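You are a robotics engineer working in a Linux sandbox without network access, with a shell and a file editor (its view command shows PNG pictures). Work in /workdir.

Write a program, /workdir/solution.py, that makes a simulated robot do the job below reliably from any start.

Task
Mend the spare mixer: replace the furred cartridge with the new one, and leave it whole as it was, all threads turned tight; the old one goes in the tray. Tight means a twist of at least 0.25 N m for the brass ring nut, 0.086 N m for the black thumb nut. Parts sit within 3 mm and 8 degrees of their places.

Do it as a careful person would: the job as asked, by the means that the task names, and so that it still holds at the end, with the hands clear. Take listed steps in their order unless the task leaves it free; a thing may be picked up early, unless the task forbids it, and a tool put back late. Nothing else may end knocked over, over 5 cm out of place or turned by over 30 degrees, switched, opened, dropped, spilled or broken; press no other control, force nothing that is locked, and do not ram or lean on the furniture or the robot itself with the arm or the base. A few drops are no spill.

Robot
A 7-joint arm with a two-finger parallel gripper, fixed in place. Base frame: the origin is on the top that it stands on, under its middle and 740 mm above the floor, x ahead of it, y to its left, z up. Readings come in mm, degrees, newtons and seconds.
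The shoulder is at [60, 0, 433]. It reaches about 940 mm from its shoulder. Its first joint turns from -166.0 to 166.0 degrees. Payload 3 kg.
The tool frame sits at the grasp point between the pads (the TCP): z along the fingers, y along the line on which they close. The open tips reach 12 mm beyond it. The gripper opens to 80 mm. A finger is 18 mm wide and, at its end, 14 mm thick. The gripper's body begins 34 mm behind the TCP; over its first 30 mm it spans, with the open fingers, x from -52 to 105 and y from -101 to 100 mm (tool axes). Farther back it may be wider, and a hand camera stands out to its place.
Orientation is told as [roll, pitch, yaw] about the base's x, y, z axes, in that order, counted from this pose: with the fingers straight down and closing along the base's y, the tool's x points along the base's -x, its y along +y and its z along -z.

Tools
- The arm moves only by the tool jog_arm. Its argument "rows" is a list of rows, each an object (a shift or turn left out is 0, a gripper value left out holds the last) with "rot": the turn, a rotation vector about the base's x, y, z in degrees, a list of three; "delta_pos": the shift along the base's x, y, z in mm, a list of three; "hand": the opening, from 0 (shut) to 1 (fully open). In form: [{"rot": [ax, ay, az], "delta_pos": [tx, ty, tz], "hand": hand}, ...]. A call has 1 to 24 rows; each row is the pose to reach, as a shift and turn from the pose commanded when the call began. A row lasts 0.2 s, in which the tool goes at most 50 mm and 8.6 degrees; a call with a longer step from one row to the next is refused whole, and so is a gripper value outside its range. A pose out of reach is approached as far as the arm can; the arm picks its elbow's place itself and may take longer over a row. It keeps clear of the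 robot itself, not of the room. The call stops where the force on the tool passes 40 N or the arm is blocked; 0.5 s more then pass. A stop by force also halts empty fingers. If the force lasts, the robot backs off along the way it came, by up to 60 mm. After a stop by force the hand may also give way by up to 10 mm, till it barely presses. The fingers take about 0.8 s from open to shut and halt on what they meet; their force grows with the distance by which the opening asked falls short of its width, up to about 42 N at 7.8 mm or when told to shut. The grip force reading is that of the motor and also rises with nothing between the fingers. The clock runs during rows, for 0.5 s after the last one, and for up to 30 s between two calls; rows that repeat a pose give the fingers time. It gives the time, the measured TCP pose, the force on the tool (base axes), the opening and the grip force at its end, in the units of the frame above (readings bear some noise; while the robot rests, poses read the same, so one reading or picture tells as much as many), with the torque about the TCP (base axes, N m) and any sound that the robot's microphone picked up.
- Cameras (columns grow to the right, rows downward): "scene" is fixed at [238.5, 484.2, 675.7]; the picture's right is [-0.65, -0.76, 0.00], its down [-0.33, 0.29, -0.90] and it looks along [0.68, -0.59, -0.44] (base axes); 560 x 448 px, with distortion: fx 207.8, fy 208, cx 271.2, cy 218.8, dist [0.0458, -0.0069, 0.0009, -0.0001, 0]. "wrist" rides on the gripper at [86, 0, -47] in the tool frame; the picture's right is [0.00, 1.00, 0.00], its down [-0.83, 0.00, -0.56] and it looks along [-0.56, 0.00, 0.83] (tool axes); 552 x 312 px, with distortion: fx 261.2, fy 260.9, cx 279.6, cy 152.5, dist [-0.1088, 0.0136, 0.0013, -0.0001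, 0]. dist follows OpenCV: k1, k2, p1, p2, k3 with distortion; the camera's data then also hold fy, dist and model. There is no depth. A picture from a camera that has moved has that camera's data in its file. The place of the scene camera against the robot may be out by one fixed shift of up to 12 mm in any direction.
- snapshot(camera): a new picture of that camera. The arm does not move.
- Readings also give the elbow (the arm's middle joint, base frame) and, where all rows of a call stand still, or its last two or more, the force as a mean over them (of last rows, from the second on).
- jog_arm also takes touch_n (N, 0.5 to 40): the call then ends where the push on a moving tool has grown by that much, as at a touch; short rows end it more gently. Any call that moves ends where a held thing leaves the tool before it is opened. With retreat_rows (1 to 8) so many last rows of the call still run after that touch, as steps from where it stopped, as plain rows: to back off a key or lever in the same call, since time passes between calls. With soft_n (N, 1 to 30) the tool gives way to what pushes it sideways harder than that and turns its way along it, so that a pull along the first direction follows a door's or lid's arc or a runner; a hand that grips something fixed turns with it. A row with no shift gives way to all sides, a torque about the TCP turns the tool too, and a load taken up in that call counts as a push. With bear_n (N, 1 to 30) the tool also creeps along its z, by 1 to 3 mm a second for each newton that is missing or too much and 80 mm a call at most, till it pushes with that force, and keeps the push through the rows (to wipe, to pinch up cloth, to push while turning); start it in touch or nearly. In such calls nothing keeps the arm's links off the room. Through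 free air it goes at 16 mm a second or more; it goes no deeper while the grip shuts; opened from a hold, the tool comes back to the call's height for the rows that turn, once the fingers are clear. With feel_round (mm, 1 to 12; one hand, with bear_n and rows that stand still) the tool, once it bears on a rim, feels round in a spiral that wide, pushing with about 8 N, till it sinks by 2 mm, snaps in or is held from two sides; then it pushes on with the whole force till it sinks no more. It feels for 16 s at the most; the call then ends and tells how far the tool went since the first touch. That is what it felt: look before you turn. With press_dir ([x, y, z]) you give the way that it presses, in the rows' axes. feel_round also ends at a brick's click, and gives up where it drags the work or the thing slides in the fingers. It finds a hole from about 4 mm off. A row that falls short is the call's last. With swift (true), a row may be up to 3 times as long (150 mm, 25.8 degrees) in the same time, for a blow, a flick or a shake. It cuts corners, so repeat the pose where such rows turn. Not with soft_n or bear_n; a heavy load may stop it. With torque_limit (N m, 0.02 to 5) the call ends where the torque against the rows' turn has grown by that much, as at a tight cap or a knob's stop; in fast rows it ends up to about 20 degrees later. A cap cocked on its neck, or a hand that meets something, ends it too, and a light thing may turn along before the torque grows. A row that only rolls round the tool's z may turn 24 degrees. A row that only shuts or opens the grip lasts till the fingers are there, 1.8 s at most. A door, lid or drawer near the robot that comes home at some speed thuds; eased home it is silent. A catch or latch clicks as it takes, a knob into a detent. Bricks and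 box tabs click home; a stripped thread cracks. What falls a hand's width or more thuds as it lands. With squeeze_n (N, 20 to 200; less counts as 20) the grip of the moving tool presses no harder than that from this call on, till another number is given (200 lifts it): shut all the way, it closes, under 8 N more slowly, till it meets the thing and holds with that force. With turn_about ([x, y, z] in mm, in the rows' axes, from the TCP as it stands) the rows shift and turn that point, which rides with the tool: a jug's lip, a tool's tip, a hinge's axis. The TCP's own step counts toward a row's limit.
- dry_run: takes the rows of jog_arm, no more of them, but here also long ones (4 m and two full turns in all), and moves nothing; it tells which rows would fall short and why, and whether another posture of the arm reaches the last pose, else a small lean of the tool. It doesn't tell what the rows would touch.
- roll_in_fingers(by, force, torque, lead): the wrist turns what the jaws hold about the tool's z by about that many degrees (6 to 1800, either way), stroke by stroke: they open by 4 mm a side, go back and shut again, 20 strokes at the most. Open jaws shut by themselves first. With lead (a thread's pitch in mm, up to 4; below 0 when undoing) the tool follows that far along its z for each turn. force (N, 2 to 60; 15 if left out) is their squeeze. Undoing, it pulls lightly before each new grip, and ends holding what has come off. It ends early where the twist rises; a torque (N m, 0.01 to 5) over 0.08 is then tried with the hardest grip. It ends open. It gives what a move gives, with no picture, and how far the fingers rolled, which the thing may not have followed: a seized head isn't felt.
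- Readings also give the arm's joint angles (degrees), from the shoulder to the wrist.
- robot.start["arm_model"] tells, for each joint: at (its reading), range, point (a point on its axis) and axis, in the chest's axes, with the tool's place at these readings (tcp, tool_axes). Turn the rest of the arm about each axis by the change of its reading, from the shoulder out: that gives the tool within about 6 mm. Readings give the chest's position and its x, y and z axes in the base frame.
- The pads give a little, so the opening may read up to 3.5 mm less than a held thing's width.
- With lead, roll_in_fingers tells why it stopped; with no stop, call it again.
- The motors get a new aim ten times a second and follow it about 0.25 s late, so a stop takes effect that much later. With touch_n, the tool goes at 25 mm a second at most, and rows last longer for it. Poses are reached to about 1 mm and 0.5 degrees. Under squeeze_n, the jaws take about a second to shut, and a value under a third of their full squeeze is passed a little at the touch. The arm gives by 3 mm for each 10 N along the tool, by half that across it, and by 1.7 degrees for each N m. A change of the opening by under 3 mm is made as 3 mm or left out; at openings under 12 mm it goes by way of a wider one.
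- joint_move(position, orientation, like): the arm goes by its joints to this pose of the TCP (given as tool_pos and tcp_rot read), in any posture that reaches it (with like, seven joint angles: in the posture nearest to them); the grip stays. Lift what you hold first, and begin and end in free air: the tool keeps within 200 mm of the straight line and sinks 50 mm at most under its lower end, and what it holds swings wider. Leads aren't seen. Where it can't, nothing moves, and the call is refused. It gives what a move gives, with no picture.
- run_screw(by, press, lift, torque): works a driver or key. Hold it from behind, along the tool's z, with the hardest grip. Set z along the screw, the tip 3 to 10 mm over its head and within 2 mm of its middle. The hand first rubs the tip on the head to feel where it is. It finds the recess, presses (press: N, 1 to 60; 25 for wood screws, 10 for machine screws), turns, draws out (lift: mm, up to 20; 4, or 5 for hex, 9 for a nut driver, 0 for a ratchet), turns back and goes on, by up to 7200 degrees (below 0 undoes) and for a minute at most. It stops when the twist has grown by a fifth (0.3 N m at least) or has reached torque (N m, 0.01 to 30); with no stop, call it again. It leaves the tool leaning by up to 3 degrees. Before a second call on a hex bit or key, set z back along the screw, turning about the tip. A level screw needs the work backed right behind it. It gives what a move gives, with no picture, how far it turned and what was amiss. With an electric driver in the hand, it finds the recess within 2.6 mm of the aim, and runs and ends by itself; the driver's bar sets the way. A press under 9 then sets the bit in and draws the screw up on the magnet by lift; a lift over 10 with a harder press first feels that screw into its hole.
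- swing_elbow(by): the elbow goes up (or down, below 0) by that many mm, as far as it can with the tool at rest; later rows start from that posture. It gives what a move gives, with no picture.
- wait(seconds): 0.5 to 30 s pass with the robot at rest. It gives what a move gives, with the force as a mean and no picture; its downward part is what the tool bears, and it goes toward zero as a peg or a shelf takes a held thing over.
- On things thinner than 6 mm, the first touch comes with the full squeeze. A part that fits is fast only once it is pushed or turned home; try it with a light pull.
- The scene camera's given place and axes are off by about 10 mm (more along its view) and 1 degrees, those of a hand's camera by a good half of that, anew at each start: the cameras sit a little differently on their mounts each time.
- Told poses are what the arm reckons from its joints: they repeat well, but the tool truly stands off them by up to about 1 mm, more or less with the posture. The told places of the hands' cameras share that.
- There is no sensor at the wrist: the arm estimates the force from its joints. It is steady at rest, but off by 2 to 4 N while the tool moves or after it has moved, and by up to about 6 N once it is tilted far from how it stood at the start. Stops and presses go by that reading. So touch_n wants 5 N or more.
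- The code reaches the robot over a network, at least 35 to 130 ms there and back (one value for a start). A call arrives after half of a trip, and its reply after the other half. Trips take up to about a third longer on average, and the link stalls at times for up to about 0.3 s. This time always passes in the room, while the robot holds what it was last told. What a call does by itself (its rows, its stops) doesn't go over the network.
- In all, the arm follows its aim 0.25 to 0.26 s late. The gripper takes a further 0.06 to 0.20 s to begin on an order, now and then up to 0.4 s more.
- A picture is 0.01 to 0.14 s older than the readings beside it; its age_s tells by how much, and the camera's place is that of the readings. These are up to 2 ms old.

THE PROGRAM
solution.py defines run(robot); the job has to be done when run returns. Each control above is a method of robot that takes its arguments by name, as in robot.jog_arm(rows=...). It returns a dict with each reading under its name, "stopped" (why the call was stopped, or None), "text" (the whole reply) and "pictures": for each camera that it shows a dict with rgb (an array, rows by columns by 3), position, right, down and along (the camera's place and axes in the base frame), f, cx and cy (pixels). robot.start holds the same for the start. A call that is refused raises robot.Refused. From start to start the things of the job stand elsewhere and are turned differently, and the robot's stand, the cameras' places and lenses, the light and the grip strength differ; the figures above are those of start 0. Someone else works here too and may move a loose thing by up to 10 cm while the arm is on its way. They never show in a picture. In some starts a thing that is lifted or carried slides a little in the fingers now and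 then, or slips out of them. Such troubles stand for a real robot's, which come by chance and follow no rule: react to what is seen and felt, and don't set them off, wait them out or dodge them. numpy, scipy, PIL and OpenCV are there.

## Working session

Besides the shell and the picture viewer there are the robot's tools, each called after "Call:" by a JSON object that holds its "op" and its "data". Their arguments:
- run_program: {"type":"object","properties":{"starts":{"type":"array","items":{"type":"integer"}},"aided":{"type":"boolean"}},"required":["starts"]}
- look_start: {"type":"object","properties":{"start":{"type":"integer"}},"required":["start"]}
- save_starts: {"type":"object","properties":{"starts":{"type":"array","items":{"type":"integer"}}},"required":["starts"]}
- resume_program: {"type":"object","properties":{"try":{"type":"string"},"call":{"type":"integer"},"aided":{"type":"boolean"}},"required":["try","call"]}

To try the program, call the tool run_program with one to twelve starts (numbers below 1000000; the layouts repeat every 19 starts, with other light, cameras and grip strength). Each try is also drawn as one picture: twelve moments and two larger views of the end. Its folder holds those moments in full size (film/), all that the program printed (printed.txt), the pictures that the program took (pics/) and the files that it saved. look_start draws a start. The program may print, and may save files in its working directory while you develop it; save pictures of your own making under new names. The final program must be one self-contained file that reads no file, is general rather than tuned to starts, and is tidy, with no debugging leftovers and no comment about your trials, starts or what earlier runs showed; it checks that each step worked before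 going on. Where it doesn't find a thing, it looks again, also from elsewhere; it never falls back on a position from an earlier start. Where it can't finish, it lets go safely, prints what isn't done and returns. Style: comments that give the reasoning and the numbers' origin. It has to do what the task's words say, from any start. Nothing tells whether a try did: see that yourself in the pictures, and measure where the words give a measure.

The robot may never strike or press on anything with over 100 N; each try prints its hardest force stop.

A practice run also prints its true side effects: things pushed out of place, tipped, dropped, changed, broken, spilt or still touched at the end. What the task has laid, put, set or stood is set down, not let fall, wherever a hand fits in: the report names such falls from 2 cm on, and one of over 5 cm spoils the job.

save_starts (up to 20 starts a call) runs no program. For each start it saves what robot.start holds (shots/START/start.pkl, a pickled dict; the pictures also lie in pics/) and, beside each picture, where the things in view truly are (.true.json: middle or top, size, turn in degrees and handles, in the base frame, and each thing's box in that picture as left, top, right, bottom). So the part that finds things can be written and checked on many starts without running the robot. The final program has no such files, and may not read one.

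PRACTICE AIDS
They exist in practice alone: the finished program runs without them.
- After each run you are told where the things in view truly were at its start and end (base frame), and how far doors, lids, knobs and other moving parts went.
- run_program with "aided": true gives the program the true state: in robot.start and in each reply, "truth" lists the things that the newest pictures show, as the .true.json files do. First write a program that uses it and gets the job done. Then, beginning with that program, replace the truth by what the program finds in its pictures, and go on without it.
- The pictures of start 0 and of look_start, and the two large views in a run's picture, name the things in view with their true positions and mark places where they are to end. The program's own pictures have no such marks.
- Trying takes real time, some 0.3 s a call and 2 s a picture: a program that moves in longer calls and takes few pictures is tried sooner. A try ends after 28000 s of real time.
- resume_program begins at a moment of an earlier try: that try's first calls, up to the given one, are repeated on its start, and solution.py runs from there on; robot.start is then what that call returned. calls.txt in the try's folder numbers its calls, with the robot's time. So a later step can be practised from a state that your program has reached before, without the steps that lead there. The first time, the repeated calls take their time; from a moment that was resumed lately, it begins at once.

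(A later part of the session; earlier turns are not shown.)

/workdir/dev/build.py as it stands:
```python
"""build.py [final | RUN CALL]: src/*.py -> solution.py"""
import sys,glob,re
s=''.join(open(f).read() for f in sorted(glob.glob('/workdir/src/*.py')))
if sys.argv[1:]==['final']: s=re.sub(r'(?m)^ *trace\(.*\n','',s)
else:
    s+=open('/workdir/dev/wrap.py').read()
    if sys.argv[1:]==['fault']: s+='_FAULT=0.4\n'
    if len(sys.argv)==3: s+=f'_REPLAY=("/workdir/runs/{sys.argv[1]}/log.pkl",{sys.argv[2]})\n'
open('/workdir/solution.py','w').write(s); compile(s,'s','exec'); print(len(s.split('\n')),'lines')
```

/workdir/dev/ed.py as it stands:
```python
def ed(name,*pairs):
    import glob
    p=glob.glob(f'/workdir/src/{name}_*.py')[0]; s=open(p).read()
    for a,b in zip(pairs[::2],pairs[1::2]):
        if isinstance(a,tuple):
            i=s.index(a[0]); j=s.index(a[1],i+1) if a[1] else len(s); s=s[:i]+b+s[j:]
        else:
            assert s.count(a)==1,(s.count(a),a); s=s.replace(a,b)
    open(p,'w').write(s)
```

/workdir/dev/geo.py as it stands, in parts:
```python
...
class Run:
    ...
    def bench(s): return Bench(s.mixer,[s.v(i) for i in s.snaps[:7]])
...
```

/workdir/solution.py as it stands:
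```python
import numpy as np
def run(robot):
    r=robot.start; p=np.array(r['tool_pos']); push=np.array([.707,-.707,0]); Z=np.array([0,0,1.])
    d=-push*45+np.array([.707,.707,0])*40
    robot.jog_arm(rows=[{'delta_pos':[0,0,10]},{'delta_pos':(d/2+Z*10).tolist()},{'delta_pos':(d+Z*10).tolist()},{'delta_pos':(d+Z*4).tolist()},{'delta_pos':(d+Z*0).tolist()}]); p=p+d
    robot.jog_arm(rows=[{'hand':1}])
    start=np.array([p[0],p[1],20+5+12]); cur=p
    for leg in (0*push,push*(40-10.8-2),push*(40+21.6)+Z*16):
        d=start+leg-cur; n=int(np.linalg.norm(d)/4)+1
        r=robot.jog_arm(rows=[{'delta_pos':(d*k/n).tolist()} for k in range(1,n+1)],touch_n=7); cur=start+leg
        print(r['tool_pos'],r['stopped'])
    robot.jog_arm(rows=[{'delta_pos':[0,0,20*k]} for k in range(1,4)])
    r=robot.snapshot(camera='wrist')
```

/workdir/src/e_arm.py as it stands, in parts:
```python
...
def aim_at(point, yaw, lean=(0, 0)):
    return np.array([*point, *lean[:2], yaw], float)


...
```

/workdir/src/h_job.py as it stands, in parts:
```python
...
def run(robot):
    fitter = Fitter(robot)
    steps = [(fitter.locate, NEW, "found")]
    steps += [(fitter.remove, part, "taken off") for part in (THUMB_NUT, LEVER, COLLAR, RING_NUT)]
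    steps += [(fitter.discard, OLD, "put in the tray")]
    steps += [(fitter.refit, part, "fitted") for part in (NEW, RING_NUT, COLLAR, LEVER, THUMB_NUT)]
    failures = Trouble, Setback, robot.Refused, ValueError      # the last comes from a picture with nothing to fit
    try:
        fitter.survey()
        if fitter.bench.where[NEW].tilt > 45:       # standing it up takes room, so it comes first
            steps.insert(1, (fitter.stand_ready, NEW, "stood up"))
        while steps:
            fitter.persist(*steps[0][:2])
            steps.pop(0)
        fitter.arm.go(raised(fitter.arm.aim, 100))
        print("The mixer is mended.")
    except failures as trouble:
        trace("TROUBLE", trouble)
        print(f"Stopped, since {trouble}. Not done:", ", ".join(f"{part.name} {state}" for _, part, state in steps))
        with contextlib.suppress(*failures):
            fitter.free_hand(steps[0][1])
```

Call:
{"op": "resume_program", "data": {"try": "040_start1002", "call": 490, "aided": true}}

```text
start 1002: the program ran to its end; ended at 1025 s after 7 calls; force stops 0; side effects: none; picture: runs/045_start1002/film.png
truly, at the start (base frame, mm): new cartridge middle [681.0, 216.0, 50.0], turned 105.0 degrees; chrome tap lever middle [526.0, 186.0, 161.0], turned 45.0 degrees; chrome collar middle [502.0, 163.0, 127.0], turned 45.0 degrees; black thumb nut middle [502.0, 163.0, 174.0], turned 45.0 degrees; tray top [697.0, 357.0, 14.0], turned 45.0 degrees; spare mixer middle [524.0, 185.0, 67.0], turned 45.0 degrees; tap parts board middle [523.0, 184.0, 5.0], turned 45.0 degrees; tray middle [697.0, 357.0, 24.0], turned 45.0 degrees; tap leaflet middle [238.0, 439.0, 133.0], turned 59.0 degrees
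truly, at the end (base frame, mm): chrome tap lever middle [506.0, 391.0, 15.0], turned 91.0 degrees; black thumb nut middle [432.0, 6.0, 17.0], turned -137.0 degrees; furred cartridge middle [697.0, 358.0, 54.0], turned 45.0 degrees; tray top [697.0, 357.0, 14.0], turned 45.0 degrees; spare mixer middle [525.0, 185.0, 67.0], turned 45.0 degrees; tap parts board middle [524.0, 184.0, 5.0], turned 45.0 degrees; tray middle [697.0, 357.0, 24.0], turned 45.0 degrees; tap leaflet middle [238.0, 439.0, 133.0], turned 59.0 degrees
[448.9, 385.1, 36.7] None
[468.2, 365.8, 36.8] None
[492.2, 341.3, 52.6] None
```

```bash
cd /workdir && cp runs/045_start1002/pics/*wrist.png v/tip.png
```

```text
(no output)
```

View /workdir/v/tip.png

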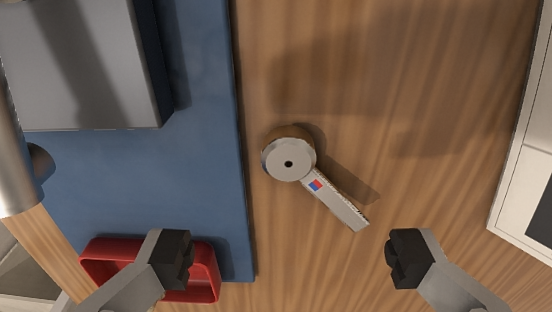

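```bash
cd /workdir && python - <<'EOF'
import sys
sys.path.insert(0,'/workdir/dev')
from ed import ed
ed('g', '''        # A lever that lands on its tip will lie down backward from there.
        margin, lead = (45, 55) if self.nose_down(aim_at((0, 0, 0), 0, swing * Y)) else (margin, 0)
''', '''        # A lever that lands on its tip will lie down backward from there. That takes room, and so does tipping over.
        lead = 55 * self.nose_down(aim_at((0, 0, 0), 0, swing * Y))
        margin = 45 if lead or self.by_its_ends() else margin
        pushes = (0, WIDE) if self.by_its_ends() else (0,)
''', '''            gap = min(bench.gap(option, obstacles, width + PLAY),
''', '''            gap = min(*(bench.gap(option - aim_at(by * attitude[:, 2], 0), obstacles, width + PLAY) for by in pushes),
''', '''    def nose_down(self, aim):''', '''    def by_its_ends(self):
        """Whether the held part's axis runs from finger to finger, so that no swing of the hand can right it."""
        return abs(self.held.R[1, 2]) > 0.8

    def nose_down(self, aim):''',
'''        if abs(self.held.R[1, 2]) > 0.8:        # held by its ends, it is still on its side
''', '''        if self.by_its_ends():
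''')
EOF
python dev/build.py final && python dev/lint.py; python dev/build.py 040_start1002 486
```

```text
2009 lines
unused def run
unused local edges eye
undefined set()
2086 lines
```

Call:
{"op": "resume_program", "data": {"try": "040_start1002", "call": 486, "aided": true}}

```text
start 1002: the program ran to its end; ended at 1230 s after 115 calls; force stops 0; side effects: none; picture: runs/046_start1002/film.png
truly, at the start (base frame, mm): new cartridge middle [681.0, 216.0, 50.0], turned 105.0 degrees; chrome tap lever middle [526.0, 186.0, 161.0], turned 45.0 degrees; chrome collar middle [502.0, 163.0, 127.0], turned 45.0 degrees; black thumb nut middle [502.0, 163.0, 174.0], turned 45.0 degrees; tray top [697.0, 357.0, 14.0], turned 45.0 degrees; spare mixer middle [524.0, 185.0, 67.0], turned 45.0 degrees; tap parts board middle [523.0, 184.0, 5.0], turned 45.0 degrees; tray middle [697.0, 357.0, 24.0], turned 45.0 degrees; tap leaflet middle [238.0, 439.0, 133.0], turned 59.0 degrees
truly, at the end (base frame, mm): chrome tap lever middle [526.0, 187.0, 161.0], turned 46.0 degrees; chrome collar middle [502.0, 163.0, 127.0], turned 90.0 degrees; black thumb nut middle [502.0, 163.0, 174.0], turned -15.0 degrees; furred cartridge middle [697.0, 358.0, 54.0], turned 45.0 degrees; tray top [697.0, 357.0, 14.0], turned 45.0 degrees; spare mixer middle [525.0, 185.0, 67.0], turned 45.0 degrees; tap parts board middle [523.0, 184.0, 5.0], turned 45.0 degrees; tray middle [697.0, 357.0, 24.0], turned 45.0 degrees; tap leaflet middle [238.0, 439.0, 133.0], turned 59.0 degrees
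Setback: the thumb nut has slipped out of the fingers.
Setback: the lever has slipped out of the fingers.
Setback: the lever has shifted in the fingers.
Setback: the new cartridge has slipped out of the fingers.
Setback: the collar has slipped out of the fingers.
The mixer is mended.
601 1230s END cpu 264.14
```

```bash
cd /workdir; python dev/build.py; df -h /workdir | tail -1
```

```text
2085 lines
/dev/vda        252G  5.9G   76G   8% /
```

Call:
{"op": "run_program", "data": {"starts": [177,178,179,180,181,182,183,184,185,186,187,188], "aided": true}}

```text
start 177: the program ran to its end; ended at 673 s after 418 calls; force stops 0; side effects: none; picture: runs/047_start177/film.png
truly, at the start (base frame, mm): new cartridge middle [345.0, 637.0, 50.0], turned 27.0 degrees; chrome tap lever middle [340.0, 503.0, 161.0], turned 90.0 degrees; chrome collar middle [340.0, 470.0, 127.0], turned 90.0 degrees; black thumb nut middle [340.0, 470.0, 174.0], turned 90.0 degrees; tray top [340.0, 745.0, 14.0], turned 90.0 degrees; tap leaflet middle [65.0, 443.0, 133.0], turned 94.0 degrees
truly, at the end (base frame, mm): chrome tap lever middle [341.0, 504.0, 161.0], turned 90.0 degrees; chrome collar middle [340.0, 470.0, 127.0], turned 90.0 degrees; black thumb nut middle [340.0, 470.0, 174.0], turned -150.0 degrees; furred cartridge middle [318.0, 739.0, 54.0], turned 90.0 degrees; tray top [340.0, 745.0, 14.0], turned 90.0 degrees; spare mixer middle [340.0, 501.0, 67.0], turned 90.0 degrees; tap parts board middle [340.0, 500.0, 5.0], turned 90.0 degrees; tap leaflet middle [65.0, 443.0, 133.0], turned 94.0 degrees; tray middle [340.0, 745.0, 24.0], turned 90.0 degrees
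The mixer is mended.
418 673s END cpu 33.78

start 178: the program ran to its end; ended at 715 s after 413 calls; force stops 0; side effects: none; picture: runs/047_start178/film.png
truly, at the start (base frame, mm): new cartridge middle [252.0, 637.0, 50.0], turned 29.0 degrees; chrome tap lever middle [190.0, 503.0, 161.0], turned 90.0 degrees; chrome collar middle [190.0, 470.0, 127.0], turned 90.0 degrees; black thumb nut middle [190.0, 470.0, 174.0], turned 90.0 degrees; tray top [190.0, 745.0, 14.0], turned 90.0 degrees; tap leaflet middle [-200.0, 552.0, 133.0], turned 93.0 degrees; spare mixer middle [190.0, 501.0, 67.0], turned 90.0 degrees
truly, at the end (base frame, mm): chrome tap lever middle [191.0, 503.0, 161.0], turned 89.0 degrees; chrome collar middle [190.0, 469.0, 127.0], turned 90.0 degrees; black thumb nut middle [190.0, 469.0, 174.0], turned -174.0 degrees; furred cartridge middle [191.0, 745.0, 54.0], turned 90.0 degrees; tray top [190.0, 745.0, 14.0], turned 90.0 degrees; spare mixer middle [190.0, 501.0, 67.0], turned 90.0 degrees; tap parts board middle [190.0, 500.0, 5.0], turned 90.0 degrees; tray middle [190.0, 745.0, 24.0], turned 90.0 degrees
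The mixer is mended.
413 715s END cpu 40.58

start 179: the program ran to its end; ended at 688 s after 419 calls; force stops 0; side effects: none; picture: runs/047_start179/film.png
truly, at the start (base frame, mm): new cartridge middle [471.0, 541.0, 40.0], turned 86.0 degrees; chrome tap lever middle [340.0, 453.0, 161.0], turned 90.0 degrees; chrome collar middle [340.0, 420.0, 127.0], turned 90.0 degrees; black thumb nut middle [340.0, 420.0, 174.0], turned 90.0 degrees; tray top [340.0, 695.0, 14.0], turned 90.0 degrees; spare mixer middle [340.0, 451.0, 67.0], turned 90.0 degrees
truly, at the end (base frame, mm): chrome tap lever middle [340.0, 454.0, 161.0], turned 91.0 degrees; chrome collar middle [340.0, 420.0, 127.0], turned 88.0 degrees; black thumb nut middle [340.0, 420.0, 174.0], turned -154.0 degrees; furred cartridge middle [340.0, 696.0, 54.0], turned 90.0 degrees; tray top [340.0, 695.0, 14.0], turned 90.0 degrees; spare mixer middle [340.0, 451.0, 67.0], turned 90.0 degrees; tap parts board middle [340.0, 450.0, 5.0], turned 90.0 degrees; tray middle [340.0, 695.0, 24.0], turned 90.0 degrees; tap leaflet middle [1.0, 563.0, 133.0], turned 82.0 degrees
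The mixer is mended.
419 688s END cpu 37.12

start 180: the program ran to its end; ended at 731 s after 420 calls; force stops 0; side effects: none; picture: runs/047_start180/film.png
truly, at the start (base frame, mm): new cartridge middle [137.0, 584.0, 50.0], turned -155.0 degrees; chrome tap lever middle [140.0, 453.0, 161.0], turned 90.0 degrees; chrome collar middle [140.0, 420.0, 127.0], turned 90.0 degrees; black thumb nut middle [140.0, 420.0, 174.0], turned 90.0 degrees; tray top [140.0, 695.0, 14.0], turned 90.0 degrees; spare mixer middle [140.0, 451.0, 67.0], turned 90.0 degrees; tap parts board middle [140.0, 450.0, 5.0], turned 90.0 degrees; tray middle [140.0, 695.0, 24.0], turned 90.0 degrees
truly, at the end (base frame, mm): chrome tap lever middle [140.0, 454.0, 161.0], turned 89.0 degrees; chrome collar middle [139.0, 420.0, 127.0], turned 90.0 degrees; black thumb nut middle [139.0, 420.0, 174.0], turned 130.0 degrees; furred cartridge middle [142.0, 696.0, 54.0], turned 90.0 degrees; tray top [140.0, 695.0, 14.0], turned 90.0 degrees; spare mixer middle [140.0, 451.0, 67.0], turned 90.0 degrees; tap parts board middle [140.0, 450.0, 5.0], turned 90.0 degrees; tray middle [140.0, 695.0, 24.0], turned 90.0 degrees; tap leaflet middle [-243.0, 429.0, 133.0], turned 75.0 degrees
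The mixer is mended.
420 731s END cpu 62.12

start 181: the program ran to its end; ended at 686 s after 422 calls; force stops 0; side effects: none; picture: runs/047_start181/film.png
truly, at the start (base frame, mm): new cartridge middle [722.0, 277.0, 40.0], turned 62.0 degrees; chrome tap lever middle [490.0, 222.0, 161.0], turned 45.0 degrees; chrome collar middle [467.0, 198.0, 127.0], turned 45.0 degrees; black thumb nut middle [467.0, 198.0, 174.0], turned 45.0 degrees; tray top [661.0, 393.0, 14.0], turned 45.0 degrees; tap leaflet middle [258.0, 314.0, 133.0], turned 54.0 degrees; spare mixer middle [489.0, 220.0, 67.0], turned 45.0 degrees; tap parts board middle [488.0, 219.0, 5.0], turned 45.0 degrees
truly, at the end (base frame, mm): chrome tap lever middle [491.0, 222.0, 161.0], turned 44.0 degrees; chrome collar middle [467.0, 198.0, 127.0], turned 48.0 degrees; black thumb nut middle [467.0, 198.0, 174.0], turned 133.0 degrees; furred cartridge middle [661.0, 394.0, 54.0], turned 45.0 degrees; tray top [661.0, 393.0, 14.0], turned 45.0 degrees; spare mixer middle [489.0, 220.0, 67.0], turned 45.0 degrees; tap parts board middle [488.0, 219.0, 5.0], turned 45.0 degrees; tap leaflet middle [258.0, 314.0, 133.0], turned 54.0 degrees; tray middle [661.0, 393.0, 24.0], turned 45.0 degrees
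The mixer is mended.
422 686s END cpu 41.98

start 182: the program ran to its end; ended at 714 s after 420 calls; force stops 0; side effects: none; picture: runs/047_start182/film.png
truly, at the start (base frame, mm): new cartridge middle [510.0, 317.0, 50.0], turned 62.0 degrees; chrome tap lever middle [349.0, 292.0, 161.0], turned 45.0 degrees; chrome collar middle [325.0, 269.0, 127.0], turned 45.0 degrees; black thumb nut middle [325.0, 269.0, 174.0], turned 45.0 degrees; tray top [520.0, 463.0, 14.0], turned 45.0 degrees; spare mixer middle [347.0, 291.0, 67.0], turned 45.0 degrees
truly, at the end (base frame, mm): chrome tap lever middle [349.0, 293.0, 161.0], turned 44.0 degrees; chrome collar middle [325.0, 269.0, 127.0], turned 45.0 degrees; black thumb nut middle [325.0, 269.0, 174.0], turned 117.0 degrees; furred cartridge middle [522.0, 463.0, 54.0], turned 45.0 degrees; tray top [520.0, 463.0, 14.0], turned 45.0 degrees; spare mixer middle [347.0, 291.0, 67.0], turned 45.0 degrees; tap parts board middle [346.0, 290.0, 5.0], turned 45.0 degrees; tap leaflet middle [60.0, 449.0, 133.0], turned 44.0 degrees; tray middle [520.0, 463.0, 24.0], turned 45.0 degrees
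The mixer is mended.
420 714s END cpu 44.84

start 183: the program ran to its end; ended at 858 s after 478 calls; force stops 0; side effects: none; picture: runs/047_start183/film.png
truly, at the start (base frame, mm): new cartridge middle [439.0, 595.0, 16.0], turned 86.0 degrees; chrome tap lever middle [290.0, 453.0, 161.0], turned 90.0 degrees; chrome collar middle [290.0, 420.0, 127.0], turned 90.0 degrees; black thumb nut middle [290.0, 420.0, 174.0], turned 90.0 degrees; tray top [310.0, 694.0, 14.0], turned -23.0 degrees; spare mixer middle [290.0, 451.0, 67.0], turned 90.0 degrees; tap parts board middle [290.0, 450.0, 5.0], turned 90.0 degrees
truly, at the end (base frame, mm): chrome tap lever middle [290.0, 454.0, 161.0], turned 91.0 degrees; chrome collar middle [291.0, 420.0, 127.0], turned 91.0 degrees; black thumb nut middle [291.0, 420.0, 174.0], turned -155.0 degrees; furred cartridge middle [310.0, 698.0, 54.0], turned 90.0 degrees; tray top [310.0, 694.0, 14.0], turned -23.0 degrees; spare mixer middle [291.0, 451.0, 67.0], turned 90.0 degrees; tap parts board middle [290.0, 450.0, 5.0], turned 90.0 degrees; tray middle [310.0, 694.0, 24.0], turned -23.0 degrees
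Setback: the ring nut has slipped out of the fingers.
The mixer is mended.
478 858s END cpu 69.24

start 184: the program ran to its end; ended at 730 s after 423 calls; force stops 0; side effects: none; picture: runs/047_start184/film.png
truly, at the start (base frame, mm): new cartridge middle [571.0, 394.0, 40.0], turned -156.0 degrees; chrome tap lever middle [349.0, 363.0, 161.0], turned 45.0 degrees; chrome collar middle [325.0, 339.0, 127.0], turned 45.0 degrees; black thumb nut middle [325.0, 339.0, 174.0], turned 45.0 degrees; tray top [520.0, 534.0, 14.0], turned 45.0 degrees; tap leaflet middle [193.0, 702.0, 133.0], turned 62.0 degrees; spare mixer middle [347.0, 362.0, 67.0], turned 45.0 degrees; tap parts board middle [346.0, 361.0, 5.0], turned 45.0 degrees
truly, at the end (base frame, mm): chrome tap lever middle [349.0, 364.0, 161.0], turned 45.0 degrees; chrome collar middle [325.0, 340.0, 127.0], turned 45.0 degrees; black thumb nut middle [325.0, 340.0, 174.0], turned 64.0 degrees; furred cartridge middle [520.0, 534.0, 54.0], turned 45.0 degrees; tray top [520.0, 534.0, 14.0], turned 45.0 degrees; spare mixer middle [347.0, 362.0, 67.0], turned 45.0 degrees; tap parts board middle [346.0, 361.0, 5.0], turned 45.0 degrees; tray middle [520.0, 534.0, 24.0], turned 45.0 degrees
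The mixer is mended.
423 730s END cpu 30.51

start 185: the program ran to its end; ended at 693 s after 415 calls; force stops 0; side effects: none; picture: runs/047_start185/film.png
truly, at the start (base frame, mm): new cartridge middle [681.0, 216.0, 50.0], turned 105.0 degrees; chrome tap lever middle [526.0, 186.0, 161.0], turned 45.0 degrees; chrome collar middle [502.0, 163.0, 127.0], turned 45.0 degrees; black thumb nut middle [502.0, 163.0, 174.0], turned 45.0 degrees; tray top [696.0, 357.0, 14.0], turned 45.0 degrees; spare mixer middle [524.0, 185.0, 67.0], turned 45.0 degrees; tap parts board middle [523.0, 184.0, 5.0], turned 45.0 degrees
truly, at the end (base frame, mm): chrome tap lever middle [526.0, 188.0, 161.0], turned 46.0 degrees; chrome collar middle [502.0, 163.0, 127.0], turned 45.0 degrees; black thumb nut middle [502.0, 163.0, 174.0], turned 153.0 degrees; furred cartridge middle [695.0, 359.0, 54.0], turned 45.0 degrees; tray top [696.0, 357.0, 14.0], turned 45.0 degrees; spare mixer middle [524.0, 185.0, 67.0], turned 45.0 degrees; tap parts board middle [523.0, 184.0, 5.0], turned 45.0 degrees; tray middle [696.0, 357.0, 24.0], turned 45.0 degrees; tap leaflet middle [238.0, 439.0, 133.0], turned 59.0 degrees
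The mixer is mended.
415 693s END cpu 38.48

start 186: the program ran to its end; ended at 670 s after 416 calls; force stops 0; side effects: none; picture: runs/047_start186/film.png
truly, at the start (base frame, mm): new cartridge middle [678.0, 136.0, 50.0], turned -9.0 degrees; chrome tap lever middle [526.0, 116.0, 161.0], turned 45.0 degrees; chrome collar middle [502.0, 92.0, 127.0], turned 45.0 degrees; black thumb nut middle [502.0, 92.0, 174.0], turned 45.0 degrees; tray top [696.0, 287.0, 14.0], turned 45.0 degrees; spare mixer middle [524.0, 114.0, 67.0], turned 45.0 degrees; tap parts board middle [523.0, 113.0, 5.0], turned 45.0 degrees
truly, at the end (base frame, mm): chrome tap lever middle [526.0, 116.0, 161.0], turned 45.0 degrees; chrome collar middle [502.0, 92.0, 127.0], turned 44.0 degrees; black thumb nut middle [502.0, 92.0, 174.0], turned 161.0 degrees; furred cartridge middle [695.0, 287.0, 54.0], turned 45.0 degrees; tray top [697.0, 286.0, 14.0], turned 45.0 degrees; spare mixer middle [525.0, 114.0, 67.0], turned 45.0 degrees; tap parts board middle [523.0, 113.0, 5.0], turned 45.0 degrees; tray middle [697.0, 286.0, 24.0], turned 45.0 degrees; tap leaflet middle [288.0, 371.0, 133.0], turned 21.0 degrees
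The mixer is mended.
416 670s END cpu 30.70

start 187: the program ran to its end; ended at 697 s after 414 calls; force stops 0; side effects: none; picture: runs/047_start187/film.png
truly, at the start (base frame, mm): new cartridge middle [233.0, 566.0, 50.0], turned 84.0 degrees; chrome tap lever middle [240.0, 403.0, 161.0], turned 90.0 degrees; chrome collar middle [240.0, 370.0, 127.0], turned 90.0 degrees; black thumb nut middle [240.0, 370.0, 174.0], turned 90.0 degrees; tray top [240.0, 645.0, 14.0], turned 90.0 degrees; tap leaflet middle [-95.0, 455.0, 133.0], turned 72.0 degrees
truly, at the end (base frame, mm): chrome tap lever middle [240.0, 405.0, 161.0], turned 89.0 degrees; chrome collar middle [239.0, 370.0, 127.0], turned 90.0 degrees; black thumb nut middle [239.0, 370.0, 174.0], turned -170.0 degrees; furred cartridge middle [242.0, 649.0, 54.0], turned 90.0 degrees; tray top [240.0, 645.0, 14.0], turned 90.0 degrees; spare mixer middle [239.0, 402.0, 67.0], turned 90.0 degrees; tap parts board middle [240.0, 400.0, 5.0], turned 90.0 degrees; tray middle [240.0, 645.0, 24.0], turned 90.0 degrees; tap leaflet middle [-95.0, 455.0, 133.0], turned 72.0 degrees
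The mixer is mended.
414 697s END cpu 38.64

start 188: the program ran to its end; ended at 751 s after 427 calls; force stops 0; side effects: none; picture: runs/047_start188/film.png
truly, at the start (base frame, mm): new cartridge middle [359.0, 694.0, 40.0], turned 148.0 degrees; chrome tap lever middle [240.0, 503.0, 161.0], turned 90.0 degrees; chrome collar middle [240.0, 470.0, 127.0], turned 90.0 degrees; black thumb nut middle [240.0, 470.0, 174.0], turned 90.0 degrees; tray top [240.0, 745.0, 14.0], turned 90.0 degrees; tap leaflet middle [-44.0, 538.0, 133.0], turned 98.0 degrees; spare mixer middle [240.0, 501.0, 67.0], turned 90.0 degrees
truly, at the end (base frame, mm): chrome tap lever middle [240.0, 504.0, 161.0], turned 89.0 degrees; chrome collar middle [240.0, 470.0, 127.0], turned 119.0 degrees; black thumb nut middle [240.0, 470.0, 174.0], turned -161.0 degrees; furred cartridge middle [239.0, 746.0, 54.0], turned 90.0 degrees; tray top [240.0, 745.0, 14.0], turned 90.0 degrees; spare mixer middle [240.0, 501.0, 67.0], turned 90.0 degrees; tap parts board middle [240.0, 500.0, 5.0], turned 90.0 degrees; tap leaflet middle [-44.0, 538.0, 133.0], turned 98.0 degrees; tray middle [240.0, 745.0, 24.0], turned 90.0 degrees
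Setback: the collar isn't where it was.
The mixer is mended.
427 751s END cpu 40.10
```

```bash
cd /workdir; python dev/build.py final && python dev/lint.py; awk 'length>120' solution.py | head; grep -n -i "trace\|truth\|open(['\"]\|pickle\|trial\|start [0-9]\|debug" solution.py | head; sed -n 1,200p solution.py
```

```text
2009 lines
unused def run
unused local edges eye
undefined set()
"""Replace the cartridge of a single-lever mixer.

The mixer is taken apart from the top (thumb nut, lever, collar, ring nut), the
furred cartridge goes into the tray, and it is built up again round the new one
as its leaflet says: red lug in notch, collar clicks on, lever over spout.

Things are found by fitting the edges of simple solid models to the pictures of
the hand camera. Lengths are in mm, angles in degrees, forces in N.
"""
import contextlib
import copy
import itertools
import operator

import cv2
import numpy as np
from scipy import ndimage
from scipy.sparse.csgraph import dijkstra
from scipy.spatial.distance import cdist
from scipy.spatial.transform import Rotation

X, Y, Z = np.eye(3)
SHOULDER = np.array([60.0, 0, 433])
first, second = operator.itemgetter(0), operator.itemgetter(1)


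class Trouble(Exception):
    """The job can't be finished."""


class Setback(Exception):
    """A step went wrong, but may be tried again."""


# ------------------------------------------------------------------ geometry

def turn(vector):
    """Rotation matrix of a rotation vector."""
    return Rotation.from_rotvec(vector, degrees=True).as_matrix()


def turn_vector(matrix):
    return Rotation.from_matrix(matrix).as_rotvec(degrees=True)


def wrap(angle):
    return (angle + 180) % 360 - 180


def heading(vector):
    return float(np.degrees(np.arctan2(vector[1], vector[0])))


def towards(angle):
    return np.array([np.cos(np.radians(angle)), np.sin(np.radians(angle)), 0.0])


def circle(radius):
    return radius * np.array([towards(angle) for angle in range(0, 360, 30)])


def at_height(point, z):
    return np.array([point[0], point[1], z], float)


def apart(a, b):
    """Distance between two points as seen from above."""
    return float(np.hypot(a[0] - b[0], a[1] - b[1]))


class Pose:
    """A frame: origin p, axes in the columns of R."""

    def __init__(self, p=(0, 0, 0), R=None):
        self.p = np.array(p, float)
        self.R = np.eye(3) if R is None else np.array(R, float)

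    def __matmul__(self, other):
        return Pose(self.p + self.R @ other.p, self.R @ other.R)

    def inverse(self):
        return Pose(-self.R.T @ self.p, self.R.T)

    def out(self, points):
        """Points of this frame, told in the outer one."""
        return np.asarray(points) @ self.R.T + self.p

    def into(self, points):
        return (np.asarray(points) - self.p) @ self.R

    @property
    def yaw(self):
        return heading(self.R[:, 0])

    @property
    def tilt(self):
        return float(np.degrees(np.arccos(np.clip(self.R[2, 2], -1, 1))))


def upright(point, yaw=0.0):
    return Pose(point, turn(Z * yaw))


class Round:
    """A turned solid about z, given by its (height, radius) corners from foot to top.

    bore and hollow are the radii of the holes in its top face and its foot face.
    """

    def __init__(self, *corners, bore=0.0, hollow=0.0, pose=None):
        self.z, self.r = np.array(corners, float).T
        self.rims = [(z, r) for z, r in (*corners, (self.z[-1], bore), (self.z[0], hollow)) if r]
        self.pose = pose or Pose()

    def holds(self, points):
        q = self.pose.into(points)
        radius = np.interp(q[..., 2], self.z, self.r, left=0, right=0)
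        return np.hypot(q[..., 0], q[..., 1]) < radius - 0.15

    def hides(self, points, eye):
        r = self.r.max()
        enter, leave = Block((-r, -r, self.z[0]), (r, r, self.z[-1]), pose=self.pose).passage(points, eye)
        hidden = enter < leave
        if hidden.any():
            shares = np.linspace(enter[hidden], leave[hidden], 20)[..., None]
            hidden[hidden] = self.holds(points[hidden] + shares * (eye - points[hidden])).any(0)
        return hidden

    def edges(self, eye, pitch):
        """Points on its rims and on its outline as seen from eye, and their directions."""
        eye = self.pose.into(eye)
        points, ways = [], []
        for z, r in self.rims:
            a = np.linspace(0, 2 * np.pi, max(6, int(2 * np.pi * r / pitch)), endpoint=False)
            points.append(np.c_[r * np.cos(a), r * np.sin(a), np.full(len(a), z)])
            ways.append(np.c_[-np.sin(a), np.cos(a), np.zeros(len(a))])
        for z0, z1, r0, r1 in zip(self.z, self.z[1:], self.r, self.r[1:]):
            if z1 - z0 < 2:
                continue
            # The line of sight grazes a cone where it touches the cone's circle at eye level.
            graze = (r0 + (r1 - r0) * (eye[2] - z0) / (z1 - z0)) / max(np.hypot(*eye[:2]), 1e-6)
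            if abs(graze) < 1:
                for side in (-1, 1):
                    way = towards(heading(eye) + side * np.degrees(np.arccos(graze)))
                    line, along = points_along(r0 * way + z0 * Z, r1 * way + z1 * Z, pitch)
                    points.append(line)
                    ways.append(along)
        return self.pose.out(np.vstack(points)), np.vstack(ways) @ self.pose.R.T


class Block:
    """A box between two corners; blunt is how much of each level edge's end is rounded off."""

    def __init__(self, low, high, blunt=0.0, pose=None):
        self.low, self.high = np.array(low, float), np.array(high, float)
        self.blunt = blunt
        self.pose = pose or Pose()

    def holds(self, points):
        q = self.pose.into(points)
        return np.all((q > self.low + 0.15) & (q < self.high - 0.15), axis=-1)

    def passage(self, points, eye):
        """After what share of the way from each point to the eye that way enters and leaves it."""
        a, b = self.pose.into(points), self.pose.into(eye)
        low, high = ((side - a) / (b - a + 1e-9) for side in (self.low + 0.15, self.high - 0.15))
        return np.minimum(low, high).max(-1, initial=0), np.maximum(low, high).min(-1, initial=1)

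    def hides(self, points, eye):
        return np.less(*self.passage(points, eye))

    def distance(self, points):
        """How far the nearest of these points is from it."""
        q = self.pose.into(points)
        outside = np.maximum(np.maximum(self.low - q, q - self.high), 0)
        return np.sqrt(np.einsum("ij,ij->i", outside, outside).min(initial=1e6))

    @property
    def corners(self):
        return self.pose.out(np.where(list(np.ndindex(2, 2, 2)), self.high, self.low))

    def edges(self, eye, pitch):
        lines = []
        for axis in range(2 if self.blunt else 3):
            for corner in np.ndindex(2, 2, 2):
                if not corner[axis]:
                    a = np.where(corner, self.high, self.low)
                    b = a.copy()
                    a[axis], b[axis] = self.low[axis] + self.blunt, self.high[axis] - self.blunt
                    lines.append(points_along(a, b, pitch))
        points, ways = (np.vstack(part) for part in zip(*lines))
        return self.pose.out(points), ways @ self.pose.R.T


def points_along(a, b, pitch):
    length = np.linalg.norm(b - a)
    n = max(1, int(length / pitch))
    return a + np.outer((np.arange(n) + 0.5) / n, b - a), np.tile((b - a) / length, (n, 1))
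```

```bash
cd /workdir && cat src/c_fit.py src/d_find.py | grep -v "^ *trace(" | grep -n '#\|"""' | cut -c1-150; grep -n '#\|"""' src/f_bench.py | cut -c1-150
```

```text
3:# -------------------------------------------------------------------- seeing
6:    """One picture. For the hand camera, mount is its pose in the tool frame.
10:    """
25:        self.bare = np.ones(self.rgb.shape[:2], np.float32)     # 0 where known things show
36:        rr = np.minimum(x * x + y * y, 4.0)      # the lens polynomial folds back far outside
43:        """Where the rays through these pixels meet the level z."""
62:        """How much each pixel has this colour, 0 to 1. Logs of colour ratios don't change with shade."""
66:        # The ramps lie between the measured (red, blue) of look-alikes: board (-0.25, 0.27),
67:        # new cartridge (-0.5, 0.5, less in glare), wood (0.2, -0.2), brass (0.2, -1), tray
68:        # and lug (0.9, 0), fur (0.07, -0.18), plinth (-0.05, 0.07), chrome and black (0, 0).
80:            "black": [plain, (light, 0.7, -0.5)],       # its top shines
87:        """Which points are in the picture and not behind a finger or one of the (solids, pose)."""
90:        points = points + rays / np.linalg.norm(rays, axis=-1, keepdims=True)       # 1 mm off their own surface
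97:        """Which points are in sight and have this paint."""
101:        """A thing's visible edges: points in its own frame, their pixels, and normals there."""
118:        """How far along each normal the best colour step lies, and a weight of 0 to 1 for it."""
127:        # A near edge counts for more than a strong one: reflections on chrome are strong too.
132:        # Grain alone gives slopes of up to about 2 grey levels a pixel.
136:        """Which offsets count as hits. Real edges are rounded, which puts them up to 0.6 mm off the model's."""
142:    """Fit a model's edges to the pictures.
148:    """
183:    """The pose near this one that fits the pictures best, and how well (0 to 1).
186:    """
196:FLAT = (3, 3, 0.001), (0.001, 0.001, 4)     # shift and swing of a thing that stays on the ground
200:    """Points on a level, as [row along y, column along x]."""
207:    """The middle and long way of the oblong with most votes inside and fewest round it. None if there's none."""
221:    """The board's middle and long way, roughly. What isn't blue may only be hidden, so it counts for less."""
228:    """View.grey for this camera and light, from the colour of the board."""
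235:    """Fit the mixer's pose and the camera's mount (which is left in the views) together.
239:    """
256:    """The mixer's pose and the fit's score, from views all round and the board's rough place.
260:    """
269:    """The ways in which a part can lie or lean on something, each turned every way."""
284:    """How far the part's bulk has its colour, 0 to 1. Mirroring sides and bores may leave only a third of it."""
292:    """The mean of the values that count; less if fewer than half of them do."""
297:    """How sure it is, by its edges and colour, that the part is there."""
304:    """Whether a part at this pose would be well inside the mixer or the tray. Lighter things may have given way."""
311:    """Look all over a picture for a part. Gives a list of (likeness, pose), the best first.
315:    """
334:        """The best few of the outline's shifts round the patch: edges should run along it, not across."""
354:        if any(like > 0.7 for like, _ in found):        # no wrong fit gets that far
360:    """The best fit from starts round a pose. Fits can stick a few mm off, along the longest edges."""
366:    """With the part's middle known, try all the ways in which it can lie there."""
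368:        """In doubt it is upright. But from below, the ring nut shows only faint edges, brass on brass."""
381:    """The lever's pose that finds most of the handle's edges. The hub alone fits however it is turned."""
393:    """The thumb nut's pose with the dark hole in its foot, or None if no picture shows one of its ends."""
400:            votes[i] += facing * np.clip(0.85 - hole / face, -0.1, 0.2)     # the hole is darker by a quarter or more
405:    """A cartridge's pose with x through its red lug, or None if no picture shows that."""
3:# ----------------------------------------------------------------- the bench
5:# Measured in pictures of the hand: its flat body, the box and the camera at its sides, the flange, the wrist.
10:# The robot's own foot plate, which juts out over the table, and its first link.
15:    """What stands where, and how much room that leaves the hand."""
17:    CELL, HALF = 10, 600        # of the map of the table
20:        self.board = mixer      # the mixer's frame as it was found; the mixer itself stands loose
34:        """The cells that show wood or board. The closing bridges glare and what stands on them."""
41:        """The leaflet's pose, or None: where its slanted sheet covers most paper and least table in the pictures."""
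55:        # Its print has edges too, on which a single fit may stick.
70:        """Keep a thing's pose. The parts on the mixer go along with it."""
77:        """Whether a part is in its seat or somewhere along the stud above it."""
86:        """How far these points are from the edge of the free table top."""
90:        """The height of what lies under these points; nan beyond the table."""
104:        """The height of the bare ground that each pixel should show; -1 on known things and beyond the table."""
127:        """The (solids, pose) that may hide a part or be taken for it. A coloured part may lie on a small grey one."""
136:        """The obstacles, and the room over the mixer's neck, where a lost part may have stuck."""
140:        """Whether a part would run into something as it slides by this shift, deeper than it may seem to be now."""
149:        """Whether a ledge or another thing is near enough for a part at this pose to lean on it."""
154:        """Corners of the way on which a fall does least harm: over bare table, and far from its edge."""
159:        # Nearer to the shoulder than this, the arm folds up.
171:        """The least gap between the obstacles and the hand with its fingers and the blocks of its load."""
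177:        """That gap, or the one under the hand's body if it is less."""
```

```bash
cd /workdir && sed -i 's/# the last comes from a picture with nothing to fit/# the last in case a fit has nothing to go on/' src/h_job.py && python dev/build.py final && python dev/lint.py && cp solution.py old/final_048.py && cp -r src old/src_048 && tail -22 solution.py
```

```text
2009 lines
unused def run
unused local edges eye
undefined set()


def run(robot):
    fitter = Fitter(robot)
    steps = [(fitter.locate, NEW, "found")]
    steps += [(fitter.remove, part, "taken off") for part in (THUMB_NUT, LEVER, COLLAR, RING_NUT)]
    steps += [(fitter.discard, OLD, "put in the tray")]
    steps += [(fitter.refit, part, "fitted") for part in (NEW, RING_NUT, COLLAR, LEVER, THUMB_NUT)]
    failures = Trouble, Setback, robot.Refused, ValueError      # the last in case a fit has nothing to go on
    try:
        fitter.survey()
        if fitter.bench.where[NEW].tilt > 45:       # standing it up takes room, so it comes first
            steps.insert(1, (fitter.stand_ready, NEW, "stood up"))
        while steps:
            fitter.persist(*steps[0][:2])
            steps.pop(0)
        fitter.arm.go(raised(fitter.arm.aim, 100))
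        print("The mixer is mended.")
    except failures as trouble:
        print(f"Stopped, since {trouble}. Not done:", ", ".join(f"{part.name} {state}" for _, part, state in steps))
        with contextlib.suppress(*failures):
            fitter.free_hand(steps[0][1])
```

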